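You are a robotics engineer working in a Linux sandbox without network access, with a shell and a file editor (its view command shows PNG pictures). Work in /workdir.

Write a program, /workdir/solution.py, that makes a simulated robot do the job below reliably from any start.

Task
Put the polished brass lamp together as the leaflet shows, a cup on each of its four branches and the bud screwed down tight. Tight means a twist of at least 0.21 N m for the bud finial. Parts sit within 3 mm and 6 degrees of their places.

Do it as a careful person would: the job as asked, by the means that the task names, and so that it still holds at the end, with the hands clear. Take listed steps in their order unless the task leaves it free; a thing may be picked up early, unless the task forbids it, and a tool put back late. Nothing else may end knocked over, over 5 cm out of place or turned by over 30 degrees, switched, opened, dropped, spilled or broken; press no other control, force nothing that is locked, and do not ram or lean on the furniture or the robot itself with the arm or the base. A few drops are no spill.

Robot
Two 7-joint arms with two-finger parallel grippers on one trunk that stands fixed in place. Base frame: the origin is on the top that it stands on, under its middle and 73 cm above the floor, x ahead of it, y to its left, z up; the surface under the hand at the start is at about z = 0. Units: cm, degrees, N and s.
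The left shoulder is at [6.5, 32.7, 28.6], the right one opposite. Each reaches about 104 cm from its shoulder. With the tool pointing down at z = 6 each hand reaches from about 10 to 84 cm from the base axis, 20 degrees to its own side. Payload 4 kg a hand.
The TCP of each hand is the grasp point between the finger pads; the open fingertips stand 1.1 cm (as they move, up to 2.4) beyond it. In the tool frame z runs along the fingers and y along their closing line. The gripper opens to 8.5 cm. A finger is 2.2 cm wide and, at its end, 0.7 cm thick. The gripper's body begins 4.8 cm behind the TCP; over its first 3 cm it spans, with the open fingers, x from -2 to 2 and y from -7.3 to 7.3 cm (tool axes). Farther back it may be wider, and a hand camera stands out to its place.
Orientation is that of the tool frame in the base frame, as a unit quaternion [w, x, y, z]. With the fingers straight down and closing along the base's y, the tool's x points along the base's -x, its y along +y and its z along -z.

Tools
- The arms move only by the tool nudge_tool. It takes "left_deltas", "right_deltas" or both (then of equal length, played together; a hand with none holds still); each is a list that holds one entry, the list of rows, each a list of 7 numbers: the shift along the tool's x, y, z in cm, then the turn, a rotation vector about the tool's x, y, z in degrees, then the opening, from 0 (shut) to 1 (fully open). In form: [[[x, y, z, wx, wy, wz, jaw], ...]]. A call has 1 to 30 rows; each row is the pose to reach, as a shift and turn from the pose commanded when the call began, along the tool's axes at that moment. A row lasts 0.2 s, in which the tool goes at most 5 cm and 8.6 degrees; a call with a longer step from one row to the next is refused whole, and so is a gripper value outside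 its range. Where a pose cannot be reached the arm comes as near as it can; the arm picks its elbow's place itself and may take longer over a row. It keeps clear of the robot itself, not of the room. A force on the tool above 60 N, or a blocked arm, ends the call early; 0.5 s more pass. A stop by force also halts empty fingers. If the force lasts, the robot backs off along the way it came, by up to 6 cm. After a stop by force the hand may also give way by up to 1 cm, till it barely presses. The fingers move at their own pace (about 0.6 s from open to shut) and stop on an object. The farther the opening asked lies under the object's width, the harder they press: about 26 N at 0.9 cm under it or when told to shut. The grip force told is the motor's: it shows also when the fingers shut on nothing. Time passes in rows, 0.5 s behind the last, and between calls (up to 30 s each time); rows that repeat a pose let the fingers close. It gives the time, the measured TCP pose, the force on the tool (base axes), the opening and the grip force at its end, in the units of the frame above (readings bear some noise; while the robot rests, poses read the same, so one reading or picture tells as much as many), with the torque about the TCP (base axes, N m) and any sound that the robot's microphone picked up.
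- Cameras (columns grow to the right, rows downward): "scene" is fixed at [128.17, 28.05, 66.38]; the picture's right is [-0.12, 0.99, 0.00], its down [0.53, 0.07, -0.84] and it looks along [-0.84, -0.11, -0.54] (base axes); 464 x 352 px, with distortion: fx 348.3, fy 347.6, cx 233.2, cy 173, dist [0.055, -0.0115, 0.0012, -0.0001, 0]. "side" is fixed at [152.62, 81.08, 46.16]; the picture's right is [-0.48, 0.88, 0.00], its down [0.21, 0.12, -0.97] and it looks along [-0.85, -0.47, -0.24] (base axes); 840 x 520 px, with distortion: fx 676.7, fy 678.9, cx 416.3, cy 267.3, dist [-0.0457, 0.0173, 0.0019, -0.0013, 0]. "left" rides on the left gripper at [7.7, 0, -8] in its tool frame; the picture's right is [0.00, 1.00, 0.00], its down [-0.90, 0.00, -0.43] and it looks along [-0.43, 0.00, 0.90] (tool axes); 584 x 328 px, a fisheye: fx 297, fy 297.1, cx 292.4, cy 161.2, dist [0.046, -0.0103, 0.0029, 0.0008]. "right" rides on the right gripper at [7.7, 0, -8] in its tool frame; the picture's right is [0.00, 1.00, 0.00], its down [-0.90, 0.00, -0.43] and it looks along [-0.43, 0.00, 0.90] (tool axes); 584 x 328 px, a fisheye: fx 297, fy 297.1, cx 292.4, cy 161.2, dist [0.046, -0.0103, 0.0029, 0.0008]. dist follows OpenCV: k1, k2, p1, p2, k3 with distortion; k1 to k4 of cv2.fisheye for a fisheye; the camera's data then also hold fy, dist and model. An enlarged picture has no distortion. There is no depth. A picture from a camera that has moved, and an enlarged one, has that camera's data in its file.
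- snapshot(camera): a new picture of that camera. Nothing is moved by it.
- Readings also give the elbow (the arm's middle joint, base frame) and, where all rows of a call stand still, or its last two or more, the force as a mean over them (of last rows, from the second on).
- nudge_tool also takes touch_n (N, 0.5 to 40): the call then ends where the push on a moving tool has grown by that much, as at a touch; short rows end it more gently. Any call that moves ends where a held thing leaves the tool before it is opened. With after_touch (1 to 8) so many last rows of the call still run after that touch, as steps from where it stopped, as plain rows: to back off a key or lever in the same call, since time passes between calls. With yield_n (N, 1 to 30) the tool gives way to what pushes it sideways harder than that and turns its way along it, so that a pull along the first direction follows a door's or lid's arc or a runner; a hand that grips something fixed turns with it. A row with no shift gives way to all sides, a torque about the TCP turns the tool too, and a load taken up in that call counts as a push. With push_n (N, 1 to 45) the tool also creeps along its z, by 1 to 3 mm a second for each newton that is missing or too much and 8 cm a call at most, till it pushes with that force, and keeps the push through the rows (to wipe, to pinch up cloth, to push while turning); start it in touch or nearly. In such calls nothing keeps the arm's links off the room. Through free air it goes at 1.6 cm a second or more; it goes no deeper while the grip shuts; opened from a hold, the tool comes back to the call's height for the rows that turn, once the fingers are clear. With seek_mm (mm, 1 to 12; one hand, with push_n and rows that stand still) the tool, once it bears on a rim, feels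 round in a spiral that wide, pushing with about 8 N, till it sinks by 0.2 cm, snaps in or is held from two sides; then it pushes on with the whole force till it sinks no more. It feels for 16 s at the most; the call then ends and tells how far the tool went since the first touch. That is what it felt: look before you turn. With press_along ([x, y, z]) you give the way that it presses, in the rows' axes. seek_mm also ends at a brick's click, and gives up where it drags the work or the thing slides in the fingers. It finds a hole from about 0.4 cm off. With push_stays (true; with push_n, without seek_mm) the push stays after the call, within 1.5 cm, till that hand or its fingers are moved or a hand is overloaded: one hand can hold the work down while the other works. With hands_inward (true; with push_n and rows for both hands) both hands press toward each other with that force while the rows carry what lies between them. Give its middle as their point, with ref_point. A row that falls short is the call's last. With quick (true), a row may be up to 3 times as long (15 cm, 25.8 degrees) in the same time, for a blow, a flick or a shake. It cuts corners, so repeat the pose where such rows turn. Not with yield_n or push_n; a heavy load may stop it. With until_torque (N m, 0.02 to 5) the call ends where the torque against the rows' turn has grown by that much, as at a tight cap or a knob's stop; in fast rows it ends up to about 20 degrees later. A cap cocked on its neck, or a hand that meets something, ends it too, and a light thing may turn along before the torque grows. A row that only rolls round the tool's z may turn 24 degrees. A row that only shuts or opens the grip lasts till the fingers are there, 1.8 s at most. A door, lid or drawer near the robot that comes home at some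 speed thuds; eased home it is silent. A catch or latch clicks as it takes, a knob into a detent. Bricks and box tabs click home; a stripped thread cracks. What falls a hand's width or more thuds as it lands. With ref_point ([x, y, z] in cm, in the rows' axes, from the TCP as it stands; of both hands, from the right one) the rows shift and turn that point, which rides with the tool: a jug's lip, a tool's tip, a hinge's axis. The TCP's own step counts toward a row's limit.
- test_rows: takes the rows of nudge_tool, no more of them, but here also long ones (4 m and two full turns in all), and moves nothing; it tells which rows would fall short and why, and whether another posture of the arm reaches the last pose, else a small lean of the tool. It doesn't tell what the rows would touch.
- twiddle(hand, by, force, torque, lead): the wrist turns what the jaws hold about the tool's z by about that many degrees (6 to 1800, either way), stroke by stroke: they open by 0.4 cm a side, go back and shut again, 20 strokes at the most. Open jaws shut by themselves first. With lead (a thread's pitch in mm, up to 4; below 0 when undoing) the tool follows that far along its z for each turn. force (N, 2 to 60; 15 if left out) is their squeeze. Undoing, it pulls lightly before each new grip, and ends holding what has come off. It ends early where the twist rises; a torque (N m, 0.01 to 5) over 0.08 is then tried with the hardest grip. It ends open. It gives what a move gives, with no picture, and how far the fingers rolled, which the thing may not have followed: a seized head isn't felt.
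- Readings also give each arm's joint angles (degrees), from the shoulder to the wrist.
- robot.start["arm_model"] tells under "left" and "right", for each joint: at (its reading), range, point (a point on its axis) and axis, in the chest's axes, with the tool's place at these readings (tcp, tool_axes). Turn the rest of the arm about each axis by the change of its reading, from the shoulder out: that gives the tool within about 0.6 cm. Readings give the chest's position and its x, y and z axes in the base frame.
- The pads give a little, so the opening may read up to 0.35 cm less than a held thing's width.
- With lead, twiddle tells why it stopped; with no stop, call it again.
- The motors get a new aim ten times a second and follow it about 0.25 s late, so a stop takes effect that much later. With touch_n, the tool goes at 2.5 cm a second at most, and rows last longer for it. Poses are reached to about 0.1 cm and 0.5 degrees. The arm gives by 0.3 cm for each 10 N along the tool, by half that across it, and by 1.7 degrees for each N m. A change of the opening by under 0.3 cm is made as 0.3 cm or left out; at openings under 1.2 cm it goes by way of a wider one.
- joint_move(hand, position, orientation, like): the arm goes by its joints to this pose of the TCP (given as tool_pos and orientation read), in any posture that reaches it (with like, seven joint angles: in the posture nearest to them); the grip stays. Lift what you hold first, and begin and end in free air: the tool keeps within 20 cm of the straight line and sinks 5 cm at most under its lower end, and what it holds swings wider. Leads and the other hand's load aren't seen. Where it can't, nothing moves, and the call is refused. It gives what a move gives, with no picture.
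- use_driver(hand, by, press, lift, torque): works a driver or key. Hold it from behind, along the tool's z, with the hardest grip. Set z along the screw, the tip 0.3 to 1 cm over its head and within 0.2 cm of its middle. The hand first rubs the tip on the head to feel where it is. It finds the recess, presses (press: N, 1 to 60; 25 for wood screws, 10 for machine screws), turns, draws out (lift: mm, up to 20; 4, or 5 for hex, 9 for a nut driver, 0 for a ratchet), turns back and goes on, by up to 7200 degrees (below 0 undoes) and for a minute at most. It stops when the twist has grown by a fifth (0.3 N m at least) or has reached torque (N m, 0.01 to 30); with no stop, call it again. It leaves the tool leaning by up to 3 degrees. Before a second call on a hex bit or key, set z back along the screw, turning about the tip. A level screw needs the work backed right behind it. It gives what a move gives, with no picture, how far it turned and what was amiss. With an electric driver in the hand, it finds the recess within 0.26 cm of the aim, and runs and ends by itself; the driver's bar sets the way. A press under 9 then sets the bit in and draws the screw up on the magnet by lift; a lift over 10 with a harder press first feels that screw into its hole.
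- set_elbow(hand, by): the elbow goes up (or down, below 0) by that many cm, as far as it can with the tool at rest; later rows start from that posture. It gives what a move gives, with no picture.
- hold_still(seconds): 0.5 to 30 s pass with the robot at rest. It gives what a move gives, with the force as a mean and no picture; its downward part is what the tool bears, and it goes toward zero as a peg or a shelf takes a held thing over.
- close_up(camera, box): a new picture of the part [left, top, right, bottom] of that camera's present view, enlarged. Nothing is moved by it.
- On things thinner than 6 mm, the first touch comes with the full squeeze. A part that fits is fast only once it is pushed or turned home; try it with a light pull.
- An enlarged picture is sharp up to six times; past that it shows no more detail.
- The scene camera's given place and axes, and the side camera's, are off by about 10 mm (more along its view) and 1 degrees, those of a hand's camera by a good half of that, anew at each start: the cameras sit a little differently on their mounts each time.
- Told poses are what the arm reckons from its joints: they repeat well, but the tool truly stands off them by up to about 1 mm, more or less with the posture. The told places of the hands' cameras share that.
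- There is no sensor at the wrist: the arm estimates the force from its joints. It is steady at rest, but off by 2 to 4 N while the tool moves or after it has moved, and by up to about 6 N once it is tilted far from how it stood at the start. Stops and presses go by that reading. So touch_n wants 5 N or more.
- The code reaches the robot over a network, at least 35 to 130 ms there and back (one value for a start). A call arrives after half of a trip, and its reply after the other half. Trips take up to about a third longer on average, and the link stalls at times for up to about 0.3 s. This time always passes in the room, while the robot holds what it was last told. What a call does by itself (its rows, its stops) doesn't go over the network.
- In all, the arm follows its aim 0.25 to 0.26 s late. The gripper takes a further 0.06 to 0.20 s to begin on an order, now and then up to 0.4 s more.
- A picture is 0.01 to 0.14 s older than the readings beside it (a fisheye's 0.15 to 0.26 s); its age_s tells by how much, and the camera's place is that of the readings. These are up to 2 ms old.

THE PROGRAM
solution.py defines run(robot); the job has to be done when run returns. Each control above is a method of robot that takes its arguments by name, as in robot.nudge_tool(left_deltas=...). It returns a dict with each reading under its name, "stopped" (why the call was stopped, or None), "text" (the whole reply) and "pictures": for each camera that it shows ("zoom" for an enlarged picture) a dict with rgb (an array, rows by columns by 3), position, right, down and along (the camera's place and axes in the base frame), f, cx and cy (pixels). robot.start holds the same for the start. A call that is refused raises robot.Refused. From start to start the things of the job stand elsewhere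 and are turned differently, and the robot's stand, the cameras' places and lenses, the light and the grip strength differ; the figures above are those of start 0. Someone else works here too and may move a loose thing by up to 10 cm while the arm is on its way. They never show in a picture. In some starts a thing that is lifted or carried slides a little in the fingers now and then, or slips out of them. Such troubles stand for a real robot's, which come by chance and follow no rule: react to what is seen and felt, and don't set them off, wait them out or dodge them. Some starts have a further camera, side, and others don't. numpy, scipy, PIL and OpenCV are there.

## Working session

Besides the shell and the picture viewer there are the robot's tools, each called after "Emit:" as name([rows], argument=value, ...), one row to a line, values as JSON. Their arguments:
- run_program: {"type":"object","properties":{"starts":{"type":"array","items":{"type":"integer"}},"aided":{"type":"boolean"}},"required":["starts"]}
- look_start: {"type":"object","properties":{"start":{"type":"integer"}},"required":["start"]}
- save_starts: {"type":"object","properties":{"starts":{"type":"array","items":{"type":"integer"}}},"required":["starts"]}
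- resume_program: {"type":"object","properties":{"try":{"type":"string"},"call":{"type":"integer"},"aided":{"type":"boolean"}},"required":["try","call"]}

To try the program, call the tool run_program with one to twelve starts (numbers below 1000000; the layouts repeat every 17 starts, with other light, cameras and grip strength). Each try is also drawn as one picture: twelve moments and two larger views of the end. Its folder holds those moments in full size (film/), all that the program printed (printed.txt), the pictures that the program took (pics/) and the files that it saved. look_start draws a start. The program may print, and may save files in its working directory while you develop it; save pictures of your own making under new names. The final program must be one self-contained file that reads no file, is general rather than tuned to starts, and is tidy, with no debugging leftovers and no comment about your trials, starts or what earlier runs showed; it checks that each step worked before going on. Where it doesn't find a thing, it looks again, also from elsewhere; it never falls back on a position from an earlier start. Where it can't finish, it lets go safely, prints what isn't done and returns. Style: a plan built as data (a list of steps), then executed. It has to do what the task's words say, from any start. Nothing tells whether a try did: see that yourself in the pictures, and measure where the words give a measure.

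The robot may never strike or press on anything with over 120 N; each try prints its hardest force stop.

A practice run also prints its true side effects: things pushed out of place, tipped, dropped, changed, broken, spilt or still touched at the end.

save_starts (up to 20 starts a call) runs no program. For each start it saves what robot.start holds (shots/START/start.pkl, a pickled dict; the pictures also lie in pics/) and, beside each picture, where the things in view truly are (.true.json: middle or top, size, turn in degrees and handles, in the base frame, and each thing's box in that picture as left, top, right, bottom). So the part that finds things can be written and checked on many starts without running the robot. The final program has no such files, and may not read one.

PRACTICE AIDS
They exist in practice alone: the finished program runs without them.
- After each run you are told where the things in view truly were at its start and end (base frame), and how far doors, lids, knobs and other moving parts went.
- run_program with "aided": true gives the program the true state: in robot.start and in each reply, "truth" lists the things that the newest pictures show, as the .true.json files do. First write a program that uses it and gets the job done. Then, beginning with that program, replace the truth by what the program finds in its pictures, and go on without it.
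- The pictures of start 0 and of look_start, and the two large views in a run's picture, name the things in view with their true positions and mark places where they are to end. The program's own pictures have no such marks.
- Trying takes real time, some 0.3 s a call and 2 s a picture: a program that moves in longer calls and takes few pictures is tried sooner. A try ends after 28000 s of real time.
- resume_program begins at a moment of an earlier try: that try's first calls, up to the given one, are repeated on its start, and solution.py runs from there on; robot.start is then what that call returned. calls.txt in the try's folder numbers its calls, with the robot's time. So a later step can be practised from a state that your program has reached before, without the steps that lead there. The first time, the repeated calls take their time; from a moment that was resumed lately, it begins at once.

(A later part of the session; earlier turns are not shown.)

```bash
cd /workdir; cat src/f_arm.py src/g_hand.py
```

```text
# ----------------------------------------------------------------------------------------------------- arms

UPPER_ARM, FOREARM, WRIST = 42.07, 31.43, 30.95
JOINT_LOW = np.array([-175, -126, -175, 2, -175, -117, -175])
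JOINT_HIGH = np.array([175, 126, 175, 145, 175, 117, 175])
SWIVELS = np.array([0, 20, -20, 40, -40, 60, -60])
WORKSPACE = np.array([(-32, -82, 0), (92, 82, 100)])
HALF_TURN = np.diag([-1.0, -1, 1])


def euler(order, angles):
    matrices = Rotation.from_euler(order, angles.reshape(-1, len(order)), degrees=True).as_matrix()
    return matrices.reshape(*angles.shape[:-1], 3, 3)


def zyz(axes, sign):
    """The angles of a ball joint that turns about z, y and z; the sign is that of the middle one."""
    return np.degrees(np.stack([np.arctan2(sign * axes[..., 1, 2], sign * axes[..., 0, 2]),
                                sign * np.arccos(np.clip(axes[..., 2, 2], -1, 1)),
                                np.arctan2(sign * axes[..., 2, 1], -sign * axes[..., 2, 0])], axis=-1))


class Arm:
    """The geometry of one arm: ball joints at the shoulder and the wrist, with the elbow between them."""

    def __init__(self, side):
        self.side, self.outward = side, 1 if side == "left" else -1
        self.shoulder = np.array([6, 33 * self.outward, 28.6])
        self.signs = np.array([-1, 1, 1, 1, 1, 1, 1] if side == "left" else [1, 1, -1, 1, -1, 1, -1])

    def forward(self, postures):
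        """The elbow and the tool's pose at each posture."""
        q = postures * self.signs
        upper = euler("ZYZ", q[..., :3])
        fore = upper @ euler("Y", q[..., 3:4])
        elbows = self.shoulder + UPPER_ARM * upper[..., 2]
        tools = np.zeros((*q.shape[:-1], 4, 4))
        tools[..., :3, :3], tools[..., 3, 3] = fore @ euler("ZYZ", q[..., 4:]) @ HALF_TURN, 1
        tools[..., :3, 3] = elbows + FOREARM * fore[..., 2] + WRIST * tools[..., :3, 2]
        return elbows, tools

    def solve(self, tools):
        """Postures for each pose of the tool, by the elbow's swivel and the wrist's flip, and the strain of each."""
        reach = (tools[..., :3, 3] - WRIST * tools[..., :3, 2] - self.shoulder)[..., None, :]
        length, ahead = np.linalg.norm(reach, axis=-1, keepdims=True), unit(reach)
        along = np.minimum((UPPER_ARM ** 2 - FOREARM ** 2 + length ** 2) / (2 * length), UPPER_ARM - 1e-4)
        up, swivel = unit(Z - ahead[..., 2:] * ahead), np.radians(SWIVELS)[:, None]
        out = np.cos(swivel) * up + np.sin(swivel) * np.cross(ahead, up)
        elbows = along * ahead + np.sqrt(UPPER_ARM ** 2 - along ** 2) * out
        hinge = np.cross(out, ahead)
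        upper, fore = (np.stack([np.cross(hinge, z), hinge, z], axis=-1) for z in (unit(elbows), unit(reach - elbows)))
        first = np.concatenate([zyz(upper, np.where(upper[..., 2, 0] > 0, -1, 1)),
                                angle(elbows, reach - elbows)[..., None]], axis=-1)
        wrist = np.swapaxes(fore, -1, -2) @ tools[..., None, :3, :3] @ HALF_TURN
        q = np.concatenate([np.concatenate([first, zyz(wrist, flip)], axis=-1) for flip in (1, -1)], axis=-2)
        spare = np.minimum(q - JOINT_LOW, JOINT_HIGH - q).min(-1)
        strain = (np.tile(abs(SWIVELS), 2) / 40 + np.maximum(20 - spare, 0) / 8 + (q[..., 4] / 100) ** 2
                  + np.maximum(25 - abs(q[..., 5]), 0) / 10)
        return q * self.signs, np.where(spare > 3, strain, np.inf)

    def links(self, postures):
        """Spheres along the upper arm and the forearm."""
        elbows, tools = self.forward(postures)
        elbows, wrists = elbows[..., None, :], (tools[..., :3, 3] - WRIST * tools[..., :3, 2])[..., None, :]
        centres = np.concatenate([self.shoulder + (elbows - self.shoulder) * np.linspace(0.48, 1, 5)[:, None],
                                  elbows + (wrists - elbows) * np.linspace(0.2, 0.8, 4)[:, None]], axis=-2)
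        radii = np.broadcast_to(np.array([5.5, 5, 5, 5.5, 6.8, 5.5, 4.8, 4.6, 4.8])[:, None], (*centres.shape[:-1], 1))
        return np.concatenate([centres, radii], axis=-1)

    def bulk(self, postures):
        """Spheres along the links and the wrist, up to the gripper's body."""
        return np.concatenate([self.links(postures), placed(self.forward(postures)[1], chain(-14 * Z, -31 * Z, 5.5, 4))], axis=-2)

    def link_room(self, postures, obstacles, floor):
        """The clearance of the links, also from the own wrist and gripper."""
        links, bulk = self.links(postures), placed(self.forward(postures)[1], chain(-18 * Z, 0 * Z, 7, 4))
        own = np.linalg.norm(links[..., :4, None, :3] - bulk[..., None, :, :3], axis=-1).min((-1, -2)) - 14
        return np.minimum(clearance(links, obstacles, floor + 2), own)


def hand_room(tools, spheres, obstacles, floor, enough=2.0):
    """The clearance of a hand at each pose, also from the bounds of the space that it may use."""
    points = tools[..., None, :3, 3] - np.array([[0], [WRIST]]) * tools[..., None, :3, 2]
    inside = np.minimum(points - WORKSPACE[0], WORKSPACE[1] - points)[..., :2].min((-1, -2))
    return np.minimum(clearance(placed(tools, spheres), obstacles, floor, enough), inside)


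class Route:
    """Ways in joint space for an arm with what it holds, through postures in free air where need be."""
    MARGIN = 1.5

    def __init__(self, arm, spheres, obstacles, floor):
        self.arm, self.spheres, self.obstacles, self.floor = arm, spheres, obstacles, floor

    def room(self, postures):
        return np.minimum(hand_room(self.arm.forward(postures)[1], self.spheres, self.obstacles, self.floor),
                          self.arm.link_room(postures, self.obstacles, self.floor))

    def open(self, start, end):
        """Whether the even swing between two postures is clear; near its ends it may be as tight as they are."""
        postures = np.linspace(start, end, int(abs(end - start).sum() / 5) + 3)
        room, path = self.room(postures), self.arm.forward(postures)[1][:, :3, 3]
        eased = [room[k] - 0.05 + 0.15 * np.linalg.norm(path - path[k], axis=1) for k in (0, -1)]
        return bool(np.all(room >= np.minimum(self.MARGIN, np.minimum(*eased))))

    def legs(self, start, end):
        """The swing cut into legs on which the tool keeps as near the straight line as joint_move wants it."""
        path = self.arm.forward(np.linspace(start, end, 15))[1][:, :3, 3]
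        line = path[-1] - path[0]
        share = np.clip((path - path[0]) @ line / (line @ line + 1e-9), 0, 1)
        if (np.linalg.norm(path - path[0] - share[:, None] * line, axis=1).max() < 14
                and path[:, 2].min() > min(path[0, 2], path[-1, 2]) - 3):
            return [end]
        return self.legs(start, (start + end) / 2) + self.legs((start + end) / 2, end)

    def stops(self, start, end, count):
        """Clear postures to go by: above both ends, with the arm reared up, and strewn about these."""
        rng, found = np.random.default_rng(count), []
        for posture in (start, end):
            tool = self.arm.forward(posture)[1]
            options, strain = self.arm.solve(np.array([shift(up * Z) @ tool @ shift(-back * Z)
                                                       for up, back in product((0, 6, 14, 24), (0, 8))][1:]))
            distance = abs(options - posture).sum(-1) + 10 * strain
            found += [q[d.argmin()] for q, d in zip(options, distance) if np.isfinite(d.min())]
        for base, wrist, rear in product((0, 0.5, 1), (0, 0.5, 1), (0.35, 0.7, 1)):
            found.append(start + (end - start) * np.repeat([base, wrist], (4, 3)))
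            found[-1][1:4] += rear * ((-5, 0, 85) - found[-1][1:4])
        strewn = rng.choice(found, count) + rng.normal(0, (20, 12, 12, 15, 20, 20, 20), (count, 7))
        found = np.clip(np.array([*found, *strewn]), JOINT_LOW + 6, JOINT_HIGH - 6)
        return found[self.room(found) >= self.MARGIN]

    def find(self, start, end, refused):
        """The postures after the start, or none; ways that begin by going to a refused posture are left out."""
        for count in (0, 1, 60, 200):
            nodes = np.array([start, end, *(self.stops(start, end, count) if count else [])])
            costs = np.linalg.norm(nodes[:, None] - nodes, axis=-1) + 25
            checked = set()
            for _ in range(400):
                total, before = dijkstra(costs, indices=0, return_predecessors=True)
                if np.isinf(total[1]):
                    break
                way = [1]
                while way[0]:
                    way.insert(0, before[way[0]])
                for a, b in zip(way, way[1:]):
                    barred = a == 0 and any(abs(self.legs(start, nodes[b])[0] - q).max() < 5 for q in refused)
                    if barred or (a, b) not in checked and not self.open(nodes[a], nodes[b]):
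                        costs[a, b] = costs[b, a] = np.inf
                        break
                    checked.add((a, b))
                else:
                    return [leg for a, b in zip(way, way[1:]) for leg in self.legs(nodes[a], nodes[b])]
        return []


# ---------------------------------------------------------------------------------------------------- hands

OPEN = 8.53


def facing(direction, top):
    """Axes whose z runs along the direction and whose x leans toward top."""
    z = unit(direction)
    y = unit(np.cross(z, top))
    return frame(np.column_stack([np.cross(y, z), y, z]))


def bearing(azimuth, slant):
    """The unit vector that leans from straight up by the slant."""
    return (turn(azimuth * Z) @ turn(slant * Y))[:3, 2]


class Hand:
    """One arm with its gripper and camera."""

    def __init__(self, robot, side, scene):
        self.robot, self.side, self.scene, self.arm, self.other = robot, side, scene, Arm(side), None
        self.read(robot.start)
        self.lens = robot.start["pictures"][side]
        self.camera, self.mount = inverse(self.pose) @ told_camera(self.lens), np.eye(4)
        self.aim, self.opening, self.settled = self.pose, OPEN, True
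        self.held, self.hold, self.grip = None, None, None      # the thing in the fingers, its pose in them, and how
        self.home = self.arm.solve(shift((24, 54 * self.arm.outward, 46)) @ facing(-Z, X))
        self.home = self.home[0][self.home[1].argmin()]

    def read(self, reply):
        w, *xyz = reply[f"{self.side}_orientation"]
        self.pose = frame(Rotation.from_quat([*xyz, w]).as_matrix(), reply[f"{self.side}_tool_pos"])
        self.posture = np.array(reply[f"{self.side}_joint angles"], float)
        self.width, self.force = reply[f"{self.side}_grip_width"], np.array(reply[f"{self.side}_wrist_force"], float)

    def note(self, reply, aim):
        """Take in the reply to a move. Where the tool did not get to its aim, it goes on from where it is."""
        self.read(reply)
        self.aim = self.pose if reply["stopped"] or not close(aim, self.pose, 0.25, 1) else aim
        self.settled = False
        if self.held:
            self.held.pose = self.pose @ self.hold
            if self.width < self.grip.width / 2 or "left the tool" in (reply["stopped"] or ""):
                raise self.lose()
        return reply

    def lose(self):
        """Open the fingers and reckon that the part has fallen. Gives the trouble to raise."""
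        part, self.held = self.held, None
        part.pose, part.sure = shift((self.scene.ground(part.middle)[0] - part.bounds[0][2]) * Z) @ part.pose, False
        self.set_fingers(self.grip.opening)
        return Trouble(f"the {part.shape.name} has left the fingers")

    # Moving

    def glide(self, poses, **options):
        """Lead the tool through the poses, a row each. Tells whether it got through."""
        for k in range(0, len(poses), 30):
            back, rows = inverse(self.aim), poses[k:k + 30]
            deltas = [[*untwist(back @ pose).tolist(), float(np.clip(self.opening / OPEN, 0, 1))] for pose in rows]
            reply = self.note(self.robot.nudge_tool(**{f"{self.side}_deltas": [deltas]}, **options), rows[-1])
            if reply["stopped"] or not close(self.pose, rows[-1], 1, 4):
                return False
        return True

    def slide(self, goal, step=2.5, **options):
        return self.glide(between(self.aim, goal, step, 3 * step), **options)

    def settle(self, goal):
        """Bring the held part to a pose, working off what the joints' friction leaves of a short move."""
        self.slide(goal @ inverse(self.hold))
        for _ in range(2):
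            miss = (goal - self.held.pose)[:3, 3] * (1, 1, 0)
            if np.linalg.norm(miss) > 0.04:
                self.slide(shift(miss) @ self.aim)

    def set_fingers(self, opening):
        self.opening = opening
        self.glide([self.aim] * 2)

    def spheres(self):
        """The hand with what it holds, in the tool's frame."""
        own = hand_spheres(round(self.width, 1))
        return np.concatenate([own, placed(self.hold, part_spheres(self.held.shape))]) if self.held else own

    def body(self, berth=3.0):
        """The whole arm, as an obstacle to the other one."""
        return Balls(np.concatenate([placed(self.pose, self.spheres()), self.arm.links(self.posture)]), berth)

    def obstacles(self):
        return [*self.scene.things(self.held, self.other.held), self.other.body()]

    def postures(self, tools, obstacles=None, margin=Route.MARGIN):
        """For each pose of the tool the best clear posture, and its cost (infinite where there is none)."""
        obstacles = self.obstacles() if obstacles is None else obstacles
        options, strain = self.arm.solve(tools)
        strain[hand_room(tools, self.spheres(), obstacles, self.scene.floor) < margin] = np.inf
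        fair = np.isfinite(strain)
        strain[fair] += np.where(self.arm.link_room(options[fair], obstacles, self.scene.floor) < margin, np.inf, 0)
        costs = strain + abs(options - self.posture).max(-1) / 150
        return options[np.arange(len(tools)), costs.argmin(1)], costs.min(1)

    def travel(self, posture):
        """Swing the arm to a posture, clear of all that is known. Tells whether there was a way."""
        refused = []
        while len(refused) < 5:
            stops = Route(self.arm, self.spheres(), self.obstacles(), self.scene.floor).find(self.posture, posture, refused)
            for stop in stops:
                tool = self.arm.forward(stop)[1]
                x, y, z, w = Rotation.from_matrix(tool[:3, :3]).as_quat().tolist()
                try:
                    reply = self.robot.joint_move(hand=self.side, position=tool[:3, 3].tolist(),
                                                  orientation=[w, x, y, z], like=stop.tolist())
                except self.robot.Refused:
                    refused.append(stop)
                    break
                if self.note(reply, tool)["stopped"]:
                    raise Trouble(f"the {self.side} arm was stopped on its way: {reply['stopped']}")
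            else:
                return bool(stops)
        return False

    def reach(self, stances, end):
        """Go to the named end of the first stance, of a few, to which there is a way. Gives that stance, or none."""
        return next((stance for stance in islice(stances, 4) if self.travel(getattr(stance, end))), None)

    def visit(self, tools, extra=0):
        """Go to the most convenient of these poses, each at an extra cost. Tells whether there was a way."""
        postures, costs = self.postures(np.array(tools))
        costs += extra
        for _ in range(4):
            best = costs.argmin()
            if np.isinf(costs[best]):
                break
            if self.travel(postures[best]):
                return True
            costs[abs(postures - postures[best]).max(1) < 30] = np.inf
        return False

    def parked(self):
        """The arm at its home, as an obstacle to the other one."""
        tool = self.arm.forward(self.home)[1]
        return Balls(np.concatenate([placed(tool, hand_spheres(OPEN)), self.arm.links(self.home)]), 3.0)

    def park(self):
        """Get out of the other arm's way."""
        if abs(self.posture - self.home).max() > 12 and not self.travel(self.home):
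            raise Trouble(f"the {self.side} arm has no way home")

    # Looking

    def looking(self, target, direction, distance, top):
        """The tool's pose at which the camera, off from the target in this direction, looks at it."""
        eye = shift(target + distance * unit(direction)) @ facing(-np.asarray(direction, float), top) @ turn(90 * Z)
        return eye @ inverse(self.camera @ self.mount)

    def zoom(self, box):
        if not self.settled:
            self.read(self.robot.hold_still(seconds=0.5))
            self.settled = True
        return self.robot.close_up(camera=self.side, box=[int(v) for v in box])["pictures"]["zoom"]

    def look(self, target, size):
        """An enlarged view of so many cm around a point."""
        ray, lens = apply(inverse(self.pose @ self.camera @ self.mount), target), self.lens
        off = np.radians(angle(ray, Z))
        middle = (lens["cx"], lens["cy"]) + unit(ray[:2]) * lens["f"] * off * np.polyval(
            [*lens["dist"][::-1], 1], off ** 2)
        half, frame_size = max(lens["f"] * size / 2 / np.linalg.norm(ray), 30), np.array(lens["rgb"].shape[1::-1])
        middle = np.clip(middle, 0, frame_size)
        return View(self.zoom([*np.maximum(middle - half, 0), *np.minimum(middle + half, frame_size)]), self)

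    def panorama(self):
        height, width = self.lens["rgb"].shape[:2]
        columns = (0.09 * width, 0.52 * width), (0.48 * width, 0.91 * width)
        rows = (0, 0.6 * height), (0.4 * height, height)
        return View(stitched([self.zoom((left, top, right, bottom))
                              for top, bottom in rows[::-1] for left, right in columns]), self)
```

```bash
cd /workdir; cat src/h_find.py src/i_survey.py
```

```text
# -------------------------------------------------------------------------------------------------- finding

FLAT = (2, 2, 0.02, 0.1, 0.1, 8)     # the leeway of a thing that stands on the table
WIDE = (2.5, 1.6, 1, 0.6, 0.35)


def chart(view, layer, height, low, size, cell):
    """A layer of a view as it would lie on a level plane; columns run along x and rows along y."""
    plane = np.array([(cell, 0, low[0]), (0, cell, low[1]), (0, 0, height), (0, 0, 1)])
    lens = np.array([(view.f, 0, view.centre[0]), (0, view.f, view.centre[1]), (0, 0, 1)])
    return cv2.warpPerspective(layer, lens @ (inverse(view.pose) @ plane)[:3], tuple(map(int, size)),
                               flags=cv2.WARP_INVERSE_MAP | cv2.INTER_LINEAR)


class Overhead:
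    """The table from above: how often the views show wood, red, white or brass at each spot."""
    CELL = 0.5

    def __init__(self, views):
        size, self.votes = (WORKSPACE[1] - WORKSPACE[0])[:2] / self.CELL, 0
        for view in views:
            red, green, blue = tints(view.rgb)
            white = (abs(green) < 0.12) & (abs(blue) < 0.15) & (red > 150)
            layers = [(abs(green + 0.33) < 0.14) & (abs(blue + 0.3) < 0.14) & (red > 45),
                      (blue - green > 0.45) & (red > 50), white, (blue < -0.55) & (red > 45)]
            self.votes += chart(view, np.dstack(layers).astype(np.float32), 0.8, WORKSPACE[0], size, self.CELL)

    def places(self, shape, worth, yaws, depth=np.inf):
        """Likely poses, the best first, of a footprint whose colours have this worth, and the opposite around it."""
        values = np.float32(self.votes @ worth / (self.votes @ np.abs(worth) + 0.5))
        steps = np.arange(-60, 61) * self.CELL
        grid, found = np.dstack([*np.meshgrid(steps, steps), np.full((121, 121), 0.15)]), []
        for yaw in yaws:
            points = apply(turn(-yaw * Z), grid)
            distance = shape.distance(points)
            inside, around = ((low < distance) & (distance <= high) & (points[..., 0] < depth)
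                              for low, high in ((-np.inf, 0.05), (0.5, 3)))
            scores = cv2.filter2D(values, -1, np.float32(inside / inside.sum() - around / around.sum()),
                                  borderType=cv2.BORDER_CONSTANT)
            _, score, _, cell = cv2.minMaxLoc(scores)
            found.append((score, shift(WORKSPACE[0] + np.r_[cell, 0] * self.CELL) @ turn(yaw * Z)))
        return [pose for score, pose in sorted(found, key=lambda entry: -entry[0]) if score > 0.6]

    def table(self):
        """The outline of the table, as far as it was seen."""
        wood = cv2.morphologyEx(np.uint8(self.votes[..., 0] > 0.5), cv2.MORPH_OPEN, np.ones((9, 9), np.uint8))
        largest = max(cv2.findContours(wood, cv2.RETR_EXTERNAL, cv2.CHAIN_APPROX_SIMPLE)[0], key=cv2.contourArea)
        return Outline(cv2.convexHull(largest)[:, 0] * self.CELL + WORKSPACE[0, :2])

    def clear(self, thing):
        """Count what a thing covers as bare table."""
        y, x = np.indices(self.votes.shape[:2]) * self.CELL
        self.votes[thing.distance(WORKSPACE[0] + np.dstack([x, y, 0 * x + 0.15])) < 1] = (1, 0, 0, 0)


def seeing(views, thing):
    return [view for view in views if view.holds(view.pixels(thing.middle), -thing.shape.radius * 5)]


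def find_fixtures(views, screens):
    """The foot, the leaflet and the boards, as far as the views show them, and the table's outline."""
    plan, found = Overhead(views), []
    for shape, worth, yaws, depth in ((FOOT, (-1, -1, 0, 1), [0], np.inf), (LEAFLET, (-1, -1, 1, 0), range(0, 360, 4), 6),
                                      (PARTS_BOARD, (-1, 1, 0, 0), range(0, 180, 4), np.inf),
                                      (BRANCH_BOARD, (-1, 1, 0, 0), range(0, 360, 4), np.inf)):
        fits = [fit(seeing(views, Thing(shape, pose)), shape, pose, FLAT, WIDE, screens + found)
                for pose in plan.places(shape, np.array(worth), yaws, depth)[:4]]
        if fits:
            found.append(Thing(shape, max(fits, key=lambda entry: entry[1])[0]))
            plan.clear(found[-1])
    return found, plan.table()


@lru_cache
def resting(shape):
    """The ways in which a part may rest, the steady ones first, as lists of poses that differ in their yaw alone."""
    if shape is BRANCH:
        ways = [turn(90 * X), turn(-90 * X), turn(11.3 * Y), turn(65 * X), turn(-65 * X), turn(180 * X)]
    else:
        ways = [turn(tilt * Y) for tilt in (0, LYING[shape], 180)]
    ways = [shift(-apply(way, shape.middle) * (1, 1, 0) - apply(way, shape.skin)[:, 2].min() * Z) @ way for way in ways]
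    if shape is BRANCH:
        ways.append(shift((-shape.middle[0], 0, 1.8)))      # in its holder
    return [[turn(yaw * Z) @ way for yaw in range(0, 360 if shape is BRANCH or abs(way[2, 2]) < 0.99
                                                  else 90 if shape is HUB else 1, 15)] for way in ways]


class Sighting:
    """One view as it would lie just above the table: 1 where it shows brass, -1 for bare ground, else 0."""
    CELL, HEIGHT = 0.2, 1.5

    def __init__(self, view, low, size, screens):
        red, green, blue = tints(view.rgb)
        brass = brassy(view.rgb)
        values = np.float32(brass * np.where(blue < -0.2, 1, 0.5) - (1 - brass) * ((green < -0.17) & (red > 25)))
        shape, relative = view.fingers
        for shape, relative in [(shape, relative), *((t.shape, inverse(view.pose) @ t.pose) for t in screens)]:
            for piece in shape.pieces[shape in (PARTS_BOARD, BRANCH_BOARD):]:
                points = apply(relative, piece.skin)
                if np.any(points[:, 2] > 3):
                    hull = cv2.convexHull(np.int32(view.project(points[points[:, 2] > 3])))
                    cv2.fillConvexPoly(values, hull, 0)
                    cv2.polylines(values, [hull], True, 0, 7)
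        self.view, self.eye, self.low = view, view.pose[:3, 3], low
        self.values = chart(view, values, self.HEIGHT, low, size, self.CELL)

    def cells(self, points):
        flat = points + (points - self.eye) * (points[..., 2:] - self.HEIGHT) / (self.eye[2] - points[..., 2:])
        return np.rint((flat[..., :2] - self.low) / self.CELL).astype(int)

    def stencil(self, shape, pose):
        """The cells that a part covers, and the corner at which this patch begins."""
        cells = self.cells(apply(pose, shape.skin))
        corner = cells.min(0) - 2
        patch = np.zeros((cells.max(0) - corner + 3)[::-1], np.uint8)
        patch[cells[:, 1] - corner[1], cells[:, 0] - corner[0]] = 1
        return cv2.morphologyEx(patch, cv2.MORPH_CLOSE, np.ones((2, 2), np.uint8)), corner

    def window(self, corner, size):
        return cv2.warpAffine(self.values, np.c_[np.eye(2), -corner], tuple(map(int, size)), flags=cv2.INTER_NEAREST)

    def gains(self, shape, pose, span):
        """The brass less the bare ground that a part would cover, in square cm, for shifts of so many cells."""
        patch, corner = self.stencil(shape, pose)
        window = self.window(corner - span, np.add(patch.shape[::-1], 2 * span))
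        return cv2.matchTemplate(window, np.float32(patch), cv2.TM_CCORR) * self.CELL ** 2

    def erase(self, shape, pose):
        patch, corner = self.stencil(shape, pose)
        mask = cv2.warpAffine(cv2.dilate(patch, np.ones((4, 4), np.uint8)), np.c_[np.eye(2), corner],
                              self.values.shape[::-1], flags=cv2.INTER_NEAREST)
        self.values[mask > 0] = 0


def explain(sightings, spot, shapes, screens):
    """For each kind of part that might be the brass at this spot: its score, its pose and its edges' support."""
    guesses = []
    for shape in shapes:
        span = int(shape.radius / Sighting.CELL)
        for way in resting(shape):
            tried = []
            for pose in way:
                pose = shift(spot) @ pose
                _, gain, _, cell = cv2.minMaxLoc(sum(sighting.gains(shape, pose, span) for sighting in sightings))
                tried.append((gain, shape, shift(np.r_[np.subtract(cell, span), 0] * Sighting.CELL) @ pose))
            tried.sort(key=lambda entry: -entry[0])
            guesses += [tried[0], *[entry for entry in tried if angle(entry[2][:3, 0], tried[0][2][:3, 0]) > 50][:1]]
    guesses.sort(key=lambda entry: -entry[0])
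    best, found = guesses[0][0], {}
    for gain, shape, pose in guesses[:14]:
        if gain > max(0.6 * best, 1):
            pose, support = fit([s.view for s in sightings], shape, pose, (0.6, 0.6, 0.4, 12, 12, 12), COARSE, screens)
            score = sum(s.gains(shape, pose, 0)[0, 0] for s in sightings) / best + 2 * support
            score -= 0.35 * (pose[2, 2] < -0.9)     # a part seldom stands on its head
            if score > found.get(shape, [0])[0]:
                found[shape] = score, pose, support
    return found


def find_parts(views, scene, wanted, screens, middle=WORKSPACE.mean(0), size=np.ptp(WORKSPACE, axis=0)):
    """Those of the wanted parts that the views show in a region, behind or beside the screens."""
    cell, found = Sighting.CELL, []
    low, size = middle[:2] - size[:2] / 2, (size[:2] / cell).astype(int)
    sightings = [Sighting(view, low, size, screens) for view in views]
    y, x = np.indices(size[::-1]) * cell + low[::-1, None, None]
    steep = [np.hypot(x - s.eye[0], y - s.eye[1]) < 1.4 * s.eye[2] for s in sightings]
    untried = scene.table.distance(x, y) < 0
    for _ in range(2 * len(wanted) + 8):
        brass = untried * cv2.GaussianBlur(sum(near * ramp(cv2.blur(s.values, (2, 2)), 0.3, 1)
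                                               for s, near in zip(sightings, steep)), (0, 0), 0.5 / cell)
        _, strength, _, (i, j) = cv2.minMaxLoc(brass)
        if strength < 0.3:
            break
        spot = np.array([x[j, i], y[j, i], 0])
        spot[2] = scene.ground(spot)[0]
        worth = [near[j, i] * abs(s.window(np.array([i, j]) - 15, (30, 30))).mean() / np.linalg.norm(s.eye - spot)
                 for s, near in zip(sightings, steep)]
        best = [sightings[k] for k in np.argsort(worth)[::-1][:4] if worth[k] > 0.2 * max(worth)]
        kinds = explain(best, spot, dict.fromkeys(wanted), screens) if best else {}
        kinds = {shape: entry for shape, entry in kinds.items() if entry[2] > 0.22}
        untried &= np.hypot(x - spot[0], y - spot[1]) > 1.2
        if kinds:
            found.append({shape: (score * min(strength, 1.2), pose, len(best) > 1 and support > 0.35)
                          for shape, (score, pose, support) in kinds.items()})
            shape = max(kinds, key=lambda kind: kinds[kind][0])
            for sighting in sightings:
                sighting.erase(shape, kinds[shape][1])
    scores = np.array([[kinds.get(shape, [0])[0] for shape in wanted] for kinds in found]).reshape(-1, len(wanted))
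    chosen = [(wanted[k], *found[n][wanted[k]]) for n, k in zip(*linear_sum_assignment(scores, maximize=True))
              if scores[n, k] > 0]
    return [Thing(shape, scene.rested(shape, pose), sure=plain and pose[2, 2] > 0.95) for shape, _, pose, plain in chosen]
# --------------------------------------------------------------------------------------------------- survey

# Where the left camera stands and what it looks at; the right one does the same in the mirror.
STATIONS = [((52, 28, 55), (58, 30, 0)), ((32, 32, 55), (24, 32, 0)), ((30, 14, 55), (-4, 14, 0))]
FURTHER = [((45, 0, 55), (50, -5, 0)), ((40, 55, 55), (45, 60, 0)), ((25, 58, 55), (0, 55, 0)),
           ((62, 10, 50), (30, 10, 0)), ((65, 35, 55), (80, 35, 0))]


def look_over(hand, stations):
    """Wide views from those of the stations that the hand can reach."""
    views = []
    for station in stations:
        eye, target = np.multiply(station, (1, hand.arm.outward, 1))
        hand.other.park()
        if hand.visit([hand.looking(target, eye - target, np.linalg.norm(eye - target), X)]):
            views.append(hand.panorama())
    return views


def viewpoints(hand, target, distance, slants):
    """Poses of the tool, in front of the post, from which its camera has a free view of the target."""
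    tools = np.array([hand.looking(target, bearing(azimuth, slant), distance, bearing(azimuth + roll, 90) + 0.1 * Z)
                      for azimuth, slant, roll in product(range(0, 360, 20), slants, (90, 135, 180, 225, 270))])
    eyes = (tools @ hand.camera)[:, :3, 3]
    sight = np.concatenate([np.linspace(eyes, target, 16, axis=1)[:, :11], np.full((len(tools), 11, 1), 2)], axis=-1)
    inward = (tools[:, :3, 3] - WRIST * tools[:, :3, 2] - hand.arm.shoulder) * (1, -hand.arm.outward, 0)
    return tools[(clearance(sight, hand.scene.things(), -np.inf) > 0) & (inward[:, 0] > 0.4 * inward[:, 1])]


def look_around(hand, target, count, slants=(25, 45)):
    """Views of a place from sides and with rolls that differ as much as the arm allows."""
    hand.other.park()
    tools, views = viewpoints(hand, target, 31, slants), []
    rays, likeness = target - (tools @ hand.camera)[:, :3, 3], np.zeros(len(tools))
    while len(views) < count and hand.visit(tools, likeness):
        views.append(hand.look(target, 30))
        likeness += 6 * ramp(angle(rays, target - views[-1].pose[:3, 3]), 45, 15)
        if count > 2:
            likeness += 4 * ramp(angle(tools[:, :3, 0], hand.pose[:3, 0]), 70, 0)
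    return views


def calibrate(views, foot, hands):
    """Correct the cameras' mounts and the foot's place till all views agree, and show the pads where they are."""
    def refine(reaches, showing_pads):
        def corrected(x):
            return {hand: hand.mount @ twist(step) for hand, step in zip(hands, x.reshape(3, 6))}, foot.pose @ twist(x[12:])

        def sights(x):
            mounts, pose = corrected(x)
            return ([(view, FOOT, inverse(view.told @ mounts[view.hand]) @ pose, [view.fingers]) for view in showing_foot]
                    + [(view, PADS, inverse(view.hand.camera @ mounts[view.hand]), []) for view in showing_pads])

        x, support = adjust(sights, [0.6, 0.6, 0.6, 1, 1, 1] * 2 + [*FLAT], reaches)
        mounts, foot.pose = corrected(x)
        for hand in hands:
            hand.mount = mounts[hand]
        return support

    showing_foot = seeing(views, foot)
    refine((1.6, 1, 0.6, 0.45, 0.3), [])
    for hand in hands:
        own, tool = [view for view in views if view.hand is hand], inverse(hand.camera @ hand.mount)
        fits = [(start, *adjust(lambda x: [(view, PADS, shift(start + x) @ tool, []) for view in own], [0.4] * 3, NEAR))
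                for start in 0.25 * np.array([0 * X, X, -X, Y, -Y])]
        start, x, _ = max(fits, key=lambda entry: entry[2])
        hand.mount = hand.mount @ shift(-start - x)
    return refine((0.45, 0.3, *NEAR), views * 5)


def inspect(hands, target, slants=(20, 35)):
    """Two views of a place, by the empty hand that gets there most easily."""
    def awkwardness(hand):
        costs = hand.postures(viewpoints(hand, target, 31, slants), [*hand.scene.things(), hand.other.parked()])[1]
        return np.minimum(np.sort(costs)[:30], 9).mean() - (abs(hand.posture - hand.home).max() > 12)

    hand = min((hand for hand in hands if not hand.held), key=awkwardness)
    if hand.width < 7:
        hand.set_fingers(OPEN)
    return look_around(hand, target, 2, slants)


def review(hands, point):
    """Look closely at the loose parts around a point and find them anew. Tells whether they were all there."""
    scene, target, held = hands[0].scene, point * (1, 1, 0) + 2 * Z, [hand.held for hand in hands]
    near = [part for part in scene.loose if np.linalg.norm(part.middle - target) < 11 and part not in held]
    views = inspect(hands, target)
    found = find_parts(views, scene, [part.shape for part in near], scene.things(*near), target, np.full(2, 32))
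    if len(found) < len(near) or len(views) < 2:
        return False
    for part in found:
        part.sure = part.sure or np.linalg.norm(part.middle - target) < 9
    scene.loose = [part for part in scene.loose if part not in near] + found
    return True


def follow_crown(views, scene, turns):
    """Correct how the hub and its branches are turned, trying each of these turns. Tells whether they were seen."""
    hub = next((thing for thing in scene.lamp if thing.shape is HUB), None)
    if not hub:
        return True
    crown, backs = [hub, *(hub.riders)], [inverse(view.pose) for view in views]
    above = [thing for thing in scene.lamp if thing.shape in (SLIM, DISH, BUD)]

    def attempt(start):
        def moved(x):
            return hub.pose @ twist((*x[:2], 0, 0, 0, start + x[2]))

        x, support = adjust(lambda x: [
            (view, thing.shape, back @ moved(x) @ inverse(hub.pose) @ thing.pose,
             [view.fingers, *((other.shape, back @ other.pose) for other in above)])
            for view, back in zip(views, backs) for thing in crown], (0.1, 0.1, 6), COARSE)
        return support, moved(x)

    support, pose = max(map(attempt, turns), key=lambda entry: entry[0])
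    log('      crown', untwist(inverse(hub.pose) @ pose).round(2), 'support %.2f' % support, 'v', views[-1].n)  #DEV
    if support > SEEN:
        hub.move(pose)
    return support > SEEN


def find_lamp(hands):
    """Find the lamp anew, from above its height."""
    scene, foot = hands[0].scene, hands[0].scene.lamp[0]
    scene.floor, views = 29, []
    for stations in (STATIONS[1:] + FURTHER[:1], FURTHER[1:]):
        views += [view for hand in hands if not hand.held for view in look_over(hand, stations)]
        starts = [foot.pose, *Overhead(views).places(FOOT, np.array([-1, -1, 0, 1]), [0])] if views else []
        pose, support = max((fit(seeing(views, Thing(FOOT, start)), FOOT, start, FLAT, WIDE + NEAR[1:], scene.stand)
                             for start in starts), key=lambda entry: entry[1], default=(None, 0))
        log('      lamp support %.2f' % support, _pp(pose))  #DEV
        if support > SEEN:
            foot.move(pose)
            scene.floor = 9
            foot.sure = follow_crown(inspect(hands, apply(pose, 12 * Z)), scene, range(-40, 48, 8))
            return
    raise Trouble("the lamp was not found again")


def get_bearings(hands):
    """Find the table, the things that stay where they are, and how the cameras sit. Gives the views."""
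    scene, views = hands[0].scene, []
    for hand in hands:
        hand.slide(shift(max(36 - hand.pose[2, 3], 0) * Z) @ hand.aim, 4)
    for stations in (STATIONS, FURTHER):
        views += [view for hand in hands for view in look_over(hand, stations)]
        found, scene.table = find_fixtures(views, scene.stand)
        if len(found) == 4:
            break
    else:
        raise Trouble("the foot, the leaflet and the boards were not all found")
    scene.lamp, scene.fixtures, scene.floor = found[:1], found[1:], 9
    for thing in found:
        thing.berth = 2
    closer = [view for hand in hands[::-1] for view in look_around(hand, apply(found[0].pose, 7 * Z), 4)]
    calibrate(views + closer, found[0], hands)
    for thing, berth in zip(found, (0.25, 0.25, GRAZE, GRAZE)):
        thing.berth = berth
    for thing in scene.fixtures:
        thing.pose = fit(seeing(views, thing), thing.shape, thing.pose, FLAT, WIDE[1:] + NEAR[1:2], scene.things(thing))[0]
    return views + closer


def find_loose(hands, wanted, views=()):
    """Find the parts that are still wanted, looking from further places if some are missing."""
    scene, views, held = hands[0].scene, list(views), [hand.held for hand in hands if hand.held]
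    for stations in ([] if views else STATIONS, FURTHER):
        views += [view for hand in hands if not hand.held for view in look_over(hand, stations)]
        found = find_parts(views, scene, wanted, scene.things(*scene.loose))
        scene.loose = held + found
        if len(found) == len(wanted):
            break
```

```bash
cd /workdir; cat src/j_plan.py
```

```text
# ------------------------------------------------------------------------------------------------- gripping

BACK, RISE = 8.0, 7.0       # how far a hand comes in along its fingers, and how far it lifts a part
# Turned parts are gripped at these heights and widths, the first of them for choice.
BANDS = {STOUT: [(2.07, 4.25)], HUB: [(1.25, 5.8)], SLIM: [(3.95, 2.6), (2.3, 2.3)], DISH: [(1.5, 2.2)],
         BUD: [(1.2, 3.05), (3.1, 2.3)], CUP: [(2.45, 4.3), (0.1, 2.4)]}
# A branch that lies flat is gripped by its edges: x, z, the slope of the closing line, the width, and the cost.
EDGES = [(0, -1, 0, 1.02, 0), (4.79, 1.23, -79, 4.06, 1), (5.4, 1.84, -42.5, 4.75, 1.5), (5.87, 1.27, 40, 5.18, 2),
         (3.8, 2.46, -43, 1.57, 2), (7.3, 2.3, 0, 1.78, 4)]


@dataclass(eq=False)
class Grip:
    """The tool's pose in a part's frame, the widths of the shut and the open fingers, and what the grip is good for."""
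    tool: np.ndarray
    width: float
    opening: float
    cost: float
    final: bool


def pinches(shape, point, closing, toward, width, leans, cost, final=-1, depths=(1.5, 0.9, 0.55)):
    """Grips about a point, the fingers pointing one way or leaning from it; up to the final lean they may seat it."""
    upright = frame(np.column_stack([np.cross(closing, toward), closing, toward]))
    for lean, depth, offset in product(leans, depths, (0, 0.45, -0.45)):
        tool = shift(point) @ turn(lean * closing) @ upright @ shift((offset, 0, depth - fingertip(width)))
        skin = apply(inverse(tool), shape.skin[::3])
        if fingers(round(width + 0.25, 1)).distance(skin).min() < 0 or skin[abs(skin[:, 0]) < 2.5, 2].min() < -4.2:
            continue
        for play, flip in product((0.8, 0.35), (0, 180)):
            opening = round(width + 2 * play, 1)
            if fingers(opening).distance(np.concatenate([skin, skin + Z, skin + 2 * Z])).min() > 0.12:
                yield Grip(tool @ turn(flip * Z), width, opening,
                           cost + abs(lean - leans[0]) / 40 + 2.5 * (1 - depth / depths[0]) + abs(offset) + 3 * (0.8 - play),
                           abs(lean) <= final)


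@lru_cache
def grips(shape):
    found = []
    if shape is BRANCH:
        for x, z, cost in ((2.2, 1.5, 0), (3.5, 1.3, 1)):
            found += pinches(shape, (x, 0, z), Y, -Z, 0.7, (20, 0, 10, 35, 50, 70, 90, -20, -45), cost, 90)
        for side, (x, z, slope, width, cost) in product((1, -1), EDGES):
            found += pinches(shape, (x, 0, z), apply(turn(-slope * Y), X), side * Y, width, (0, 15, -15, 30, -30), cost,
                             depths=(0.5, 0.3, 0.15))
        return found
    leans = (50, 40, 60, 75, 90, 0, 20) if shape in (STOUT, HUB) else (0, 15, 30, 45, 60, 70, 80, 90, 105)
    for rank, (height, width) in enumerate(BANDS[shape]):
        found += pinches(shape, height * Z, Y, -Z, width, leans, 3 * rank,
                         105 if shape is BUD else -1 if rank else 90, (1.5, 0.9, 0.55, 0.3))
    return found


def alike(shape, pose):
    """The poses in which a part fills the same room; for a turned one, the first has its y level."""
    if shape is BRANCH:
        return pose[None]
    level = np.degrees(np.arctan2(pose[2, 1], pose[2, 0])) if pose[2, 2] < 0.999 else 0
    return np.array([pose @ turn((level + spin) * Z) for spin in range(0, 360, 15)])


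def stances(hand, contacts, grip, rise, obstacles):
    """Where the hand can come in open to each pose and go up shut, or the other way about.

    Gives, for both flips of the wrist, the cost and the postures at the outer and at the upper end.
    """
    costs, ends = np.full((len(contacts), 2), np.inf), np.zeros((2, len(contacts), 2, 7))
    live, room = np.flatnonzero(contacts[:, 2, 2] < 0.3), np.full(len(contacts), 0.6)
    path = [(shift(up * Z), np.eye(4), grip.width) for up in np.linspace(0, rise, int(rise / 2.5) + 1)]
    path[1:1] = [(np.eye(4), shift(-back * Z), grip.opening) for back in (0, 1.5, 4, BACK)]
    for before, after, width in path:
        tools, spheres = before @ contacts[live] @ after, hand_spheres(round(width, 1))
        room[live] = np.minimum(room[live], hand_room(tools, spheres, obstacles, GRAZE, 0.6))
        live = live[room[live] >= 0]
        if not len(live):
            return costs, ends
    postures, strain = hand.arm.solve(np.array([contacts[live] @ shift(-BACK * Z), shift(rise * Z) @ contacts[live],
                                                contacts[live]]))
    strain = np.where(np.ptp(postures, axis=0).max(-1) < 50, strain.max(0), np.inf).reshape(len(live), 2, -1)
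    postures = postures.reshape(3, len(live), 2, -1, 7)
    for swivel in np.argsort(strain, axis=-1).transpose(2, 0, 1)[:4]:
        n, flip = np.nonzero(np.isinf(costs[live]) & np.isfinite(np.take_along_axis(strain, swivel[..., None], -1)[..., 0]))
        if len(n):
            clear = hand.arm.link_room(postures[:, n, flip, swivel[n, flip]], obstacles, GRAZE).min(0) > 1
            n, flip = n[clear], flip[clear]
            costs[live[n], flip] = strain[n, flip, swivel[n, flip]] + 3 * (0.6 - room[live[n]])
            ends[:, live[n], flip] = postures[:2, n, flip, swivel[n, flip]]
    return costs, ends


@dataclass
class Stance:
    """One way for a hand to use a grip: the part's pose, and the arm's postures behind the grip and above it."""
    hand: Hand
    grip: Grip
    pose: np.ndarray
    outer: np.ndarray
    upper: np.ndarray
    cost: float

    @property
    def contact(self):
        return self.pose @ self.grip.tool


class Reach:
    """How a hand can use each of some grips on a part at each of some poses, with either flip of its wrist."""

    def __init__(self, hand, poses, choice, rise, without=None, alone=True):
        obstacles = hand.scene.things(without, hand.held, hand.other.held) + [hand.other.parked()] * alone
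        self.hand, self.poses, self.grips = hand, np.array(poses), list(choice)
        costs, ends = np.full((len(choice), len(poses), 2), np.inf), np.zeros((2, len(choice), len(poses), 2, 7))
        for size in {(grip.width, grip.opening) for grip in choice}:
            group = [k for k, grip in enumerate(choice) if (grip.width, grip.opening) == size]
            contacts = self.poses @ np.array([choice[k].tool for k in group])[:, None]
            cost, end = stances(hand, contacts.reshape(-1, 4, 4), choice[group[0]], rise, obstacles)
            costs[group], ends[:, group] = cost.reshape(len(group), -1, 2), end.reshape(2, len(group), -1, 2, 7)
        self.costs = costs.reshape(len(choice), 2 * len(poses))
        self.outer, self.upper = ends.reshape(2, len(choice), 2 * len(poses), 7)

    def feasible(self):
        return [grip for grip, costs in zip(self.grips, self.costs) if np.isfinite(costs).any()]

    def onward(self, grip, postures):
        """The least cost of carrying the part to one of the poses, from each of the postures."""
        if grip not in self.grips:
            return np.full(len(postures), np.inf)
        k = self.grips.index(grip)
        return np.min(self.costs[k] + cdist(postures, self.upper[k], "chebyshev") / 60, axis=1)

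    def ranked(self, extra=0):
        """The stances, the cheapest first, with extra costs by grip and by pose and flip."""
        costs = self.costs + extra
        for k, n in zip(*np.unravel_index(np.argsort(costs, axis=None), costs.shape)):
            if np.isfinite(costs[k, n]):
                yield Stance(self.hand, self.grips[k], self.poses[n // 2], self.outer[k, n], self.upper[k, n], costs[k, n])

    def nearest(self, extra=0):
        """The stances, ranked also by their grips and by the way to them, with extra costs by pose."""
        return self.ranked(np.repeat(extra + np.zeros(len(self.poses)), 2) + abs(self.upper - self.hand.posture).max(-1) / 60
                           + np.reshape([grip.cost for grip in self.grips], (-1, 1)))


@lru_cache(maxsize=None)
def compatible(giving, taking):
    """Whether one hand can come in and grip a part while the other holds it, and the first can then draw back."""
    def hand(grip, back):
        return placed(grip.tool @ shift(-back * Z), hand_spheres(grip.opening))

    return all(clearance(hand(taking, come), [Balls(hand(giving, go), 0.3)], -np.inf) >= 0
               for come, go in ((0, 0), (2, 0), (5, 0), (0, 2), (0, 5)))


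def free_spots(scene, part):
    """Level places with room for a part and the fingers around it, the handiest first."""
    spots = np.array([(x, y, 0) for x, y in product(np.arange(12, 70, 3.0), np.arange(-54, 55, 3.0))])
    ring = (part.shape.radius + 1) * Lathe.spokes(1, 0.5)
    levels = scene.ground((spots[:, None] + ring).reshape(-1, 3)).reshape(len(spots), -1)
    spots[:, 2] = levels[:, 0]
    room = np.min([thing.distance(spots + height * Z) for thing, height in product(scene.things(part), (1.2, 4))
                   if thing.shape is not PARTS_BOARD], axis=0) - part.shape.radius
    costs = np.linalg.norm(spots - (42, 0, 0), axis=1) / 10 - np.minimum(room, 10) / 2
    costs[(np.ptp(levels, axis=1) > 0) | (scene.table.distance(*spots.T[:2]) > -9) | (room < 3)] = np.inf
    found = []
    while np.isfinite(costs.min()) and len(found) < 6:
        found.append(spots[costs.argmin()])
        costs[np.linalg.norm(spots - found[-1], axis=1) < 9] = np.inf
    return found


# ------------------------------------------------------------------------------------------------- planning

@dataclass
class Seat:
    """Where a kind of part is to sit on a thing, and how far it goes down from where the two first meet."""
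    shape: Shape
    base: Thing
    at: np.ndarray
    depth: float

    @property
    def pose(self):
        return tipped(self.base.pose @ self.at, Z, self.depth * Z)

    @property
    def rise(self):
        """The height above the seat at which the part is clear of the rod's top."""
        return FOOT.height + 3.5 - apply(self.pose, self.shape.corners)[:, 2].min()

    def offset(self, pose):
        """How far a part at this pose is beside the seat, and how far above it."""
        gap = (pose - self.pose)[:3, 3]
        return np.linalg.norm(gap[:2]), gap[2]

    def matched(self, pose):
        """The seat's pose, turned about its axis like this one if the part is round."""
        x = (inverse(self.pose) @ tipped(pose, Z))[:2, 0]
        return self.pose @ turn(np.degrees(np.arctan2(x[1], x[0])) * (self.shape is not BRANCH) * Z)

    def reach(self, hand, choice):
        return Reach(hand, alike(self.shape, self.pose), [grip for grip in choice if grip.final], self.rise)


def takers(giving, seating):
    """The best few grips with which the other hand can take a part over and then seat it."""
    ranked = sorted(seating.feasible(), key=lambda grip: grip.cost + seating.costs[seating.grips.index(grip)].min())
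    return list(islice((grip for grip in ranked if compatible(giving, grip)), 6))


def rests(scene, part, ways):
    """Poses in which the part can be left in free places, and the cost of each."""
    poses = [(shift(spot) @ pose, rank / 2) for rank, spot in enumerate(free_spots(scene, part)) for way in ways
             for yawed in way[::1 if part.shape is BRANCH else 6 if way[0][2, 2] > 0.99 else 2]
             for pose in alike(part.shape, yawed)]
    return np.array([pose for pose, _ in poses]), np.array([cost for _, cost in poses])


def choose(hands, parts, seat, failed):
    """The part to take next and the stance for it, or none.

    It is best to seat the part with the same grip; else it is passed to the other hand, stood upright, or just
    brought into the open. Grips near the poses of the tool that have failed are put last.
    """
    takings = [(part, Reach(hand, alike(part.shape, part.pose), grips(part.shape), RISE, part))
               for part, hand in product(parts, hands)]
    usable = {hand: list(dict.fromkeys(grip for _, taking in takings if taking.hand is hand for grip in taking.feasible()))
              for hand in hands}
    seating = cache(lambda hand: seat.reach(hand, grips(BRANCH) if seat.shape is BRANCH else usable[hand]))
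    standing = cache(lambda hand: Reach(hand, rests(hand.scene, parts[0], resting(seat.shape)[:1])[0][:48], usable[hand], RISE))
    passable = cache(lambda hand, grip: seat.shape is BRANCH and bool(takers(grip, seating(hand.other))))
    tiers = {0: lambda hand, grip, postures: seating(hand).onward(grip, postures),
             8: lambda hand, grip, postures: 0 if passable(hand, grip) else np.inf,
             12: lambda hand, grip, postures: standing(hand).onward(grip, postures),
             24: lambda hand, grip, postures: 0}
    options = []
    for surcharge, onward in tiers.items():
        if any(stance.cost < surcharge + 3 for _, stance in options):
            break
        for part, taking in takings:
            extra = np.full(taking.costs.shape, np.inf)
            for grip in taking.feasible():
                k, contacts = taking.grips.index(grip), np.repeat(taking.poses @ grip.tool, 2, axis=0)
                extra[k] = surcharge + grip.cost + onward(taking.hand, grip, taking.upper[k]) + sum(
                    6 * (abs(contacts - pose)[:, :3] < (0.4, 0.4, 0.4, 1.5)).all((1, 2)) for pose in failed)
            options += [(part, stance) for stance in islice(taking.ranked(extra), 1)]
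    return min(options, key=lambda option: option[1].cost, default=None)


def meetings(giver, seat):
    """Where one hand can hold its part out to the other: pairs of its posture and the taker's stance, best first."""
    taker, scene = giver.other, giver.scene
    seating = seat.reach(taker, grips(seat.shape))
    choice = takers(giver.grip, seating)
    tools = np.array([shift(spot) @ facing(-bearing(azimuth, slant), X) @ turn(roll * Z) for spot, azimuth, slant, roll
                      in product([(48, 0, 24), (44, 16, 26), (44, -16, 26), (36, 0, 36)], range(0, 360, 30), (25, 50, 75),
                                 range(0, 360, 30))])
    postures, costs = giver.postures(tools, scene.things(giver.held))
    fair = np.flatnonzero(costs < 4)
    if not choice or not len(fair):
        return
    taking = Reach(taker, tools[fair] @ giver.hold, choice, 0, giver.held, alone=False)
    extra = [grip.cost + seating.onward(grip, upper) + np.repeat(costs[fair], 2) for grip, upper in zip(choice, taking.upper)]
    for stance in islice(taking.ranked(extra), 200):
        posture = postures[fair[abs(taking.poses - stance.pose).sum((1, 2)).argmin()]]
        held_out = Balls(giver.arm.bulk(posture), 2)
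        if clearance(taker.arm.bulk(np.array([stance.outer, stance.upper])), [held_out], -np.inf).min() > 0:
            yield posture, stance
```

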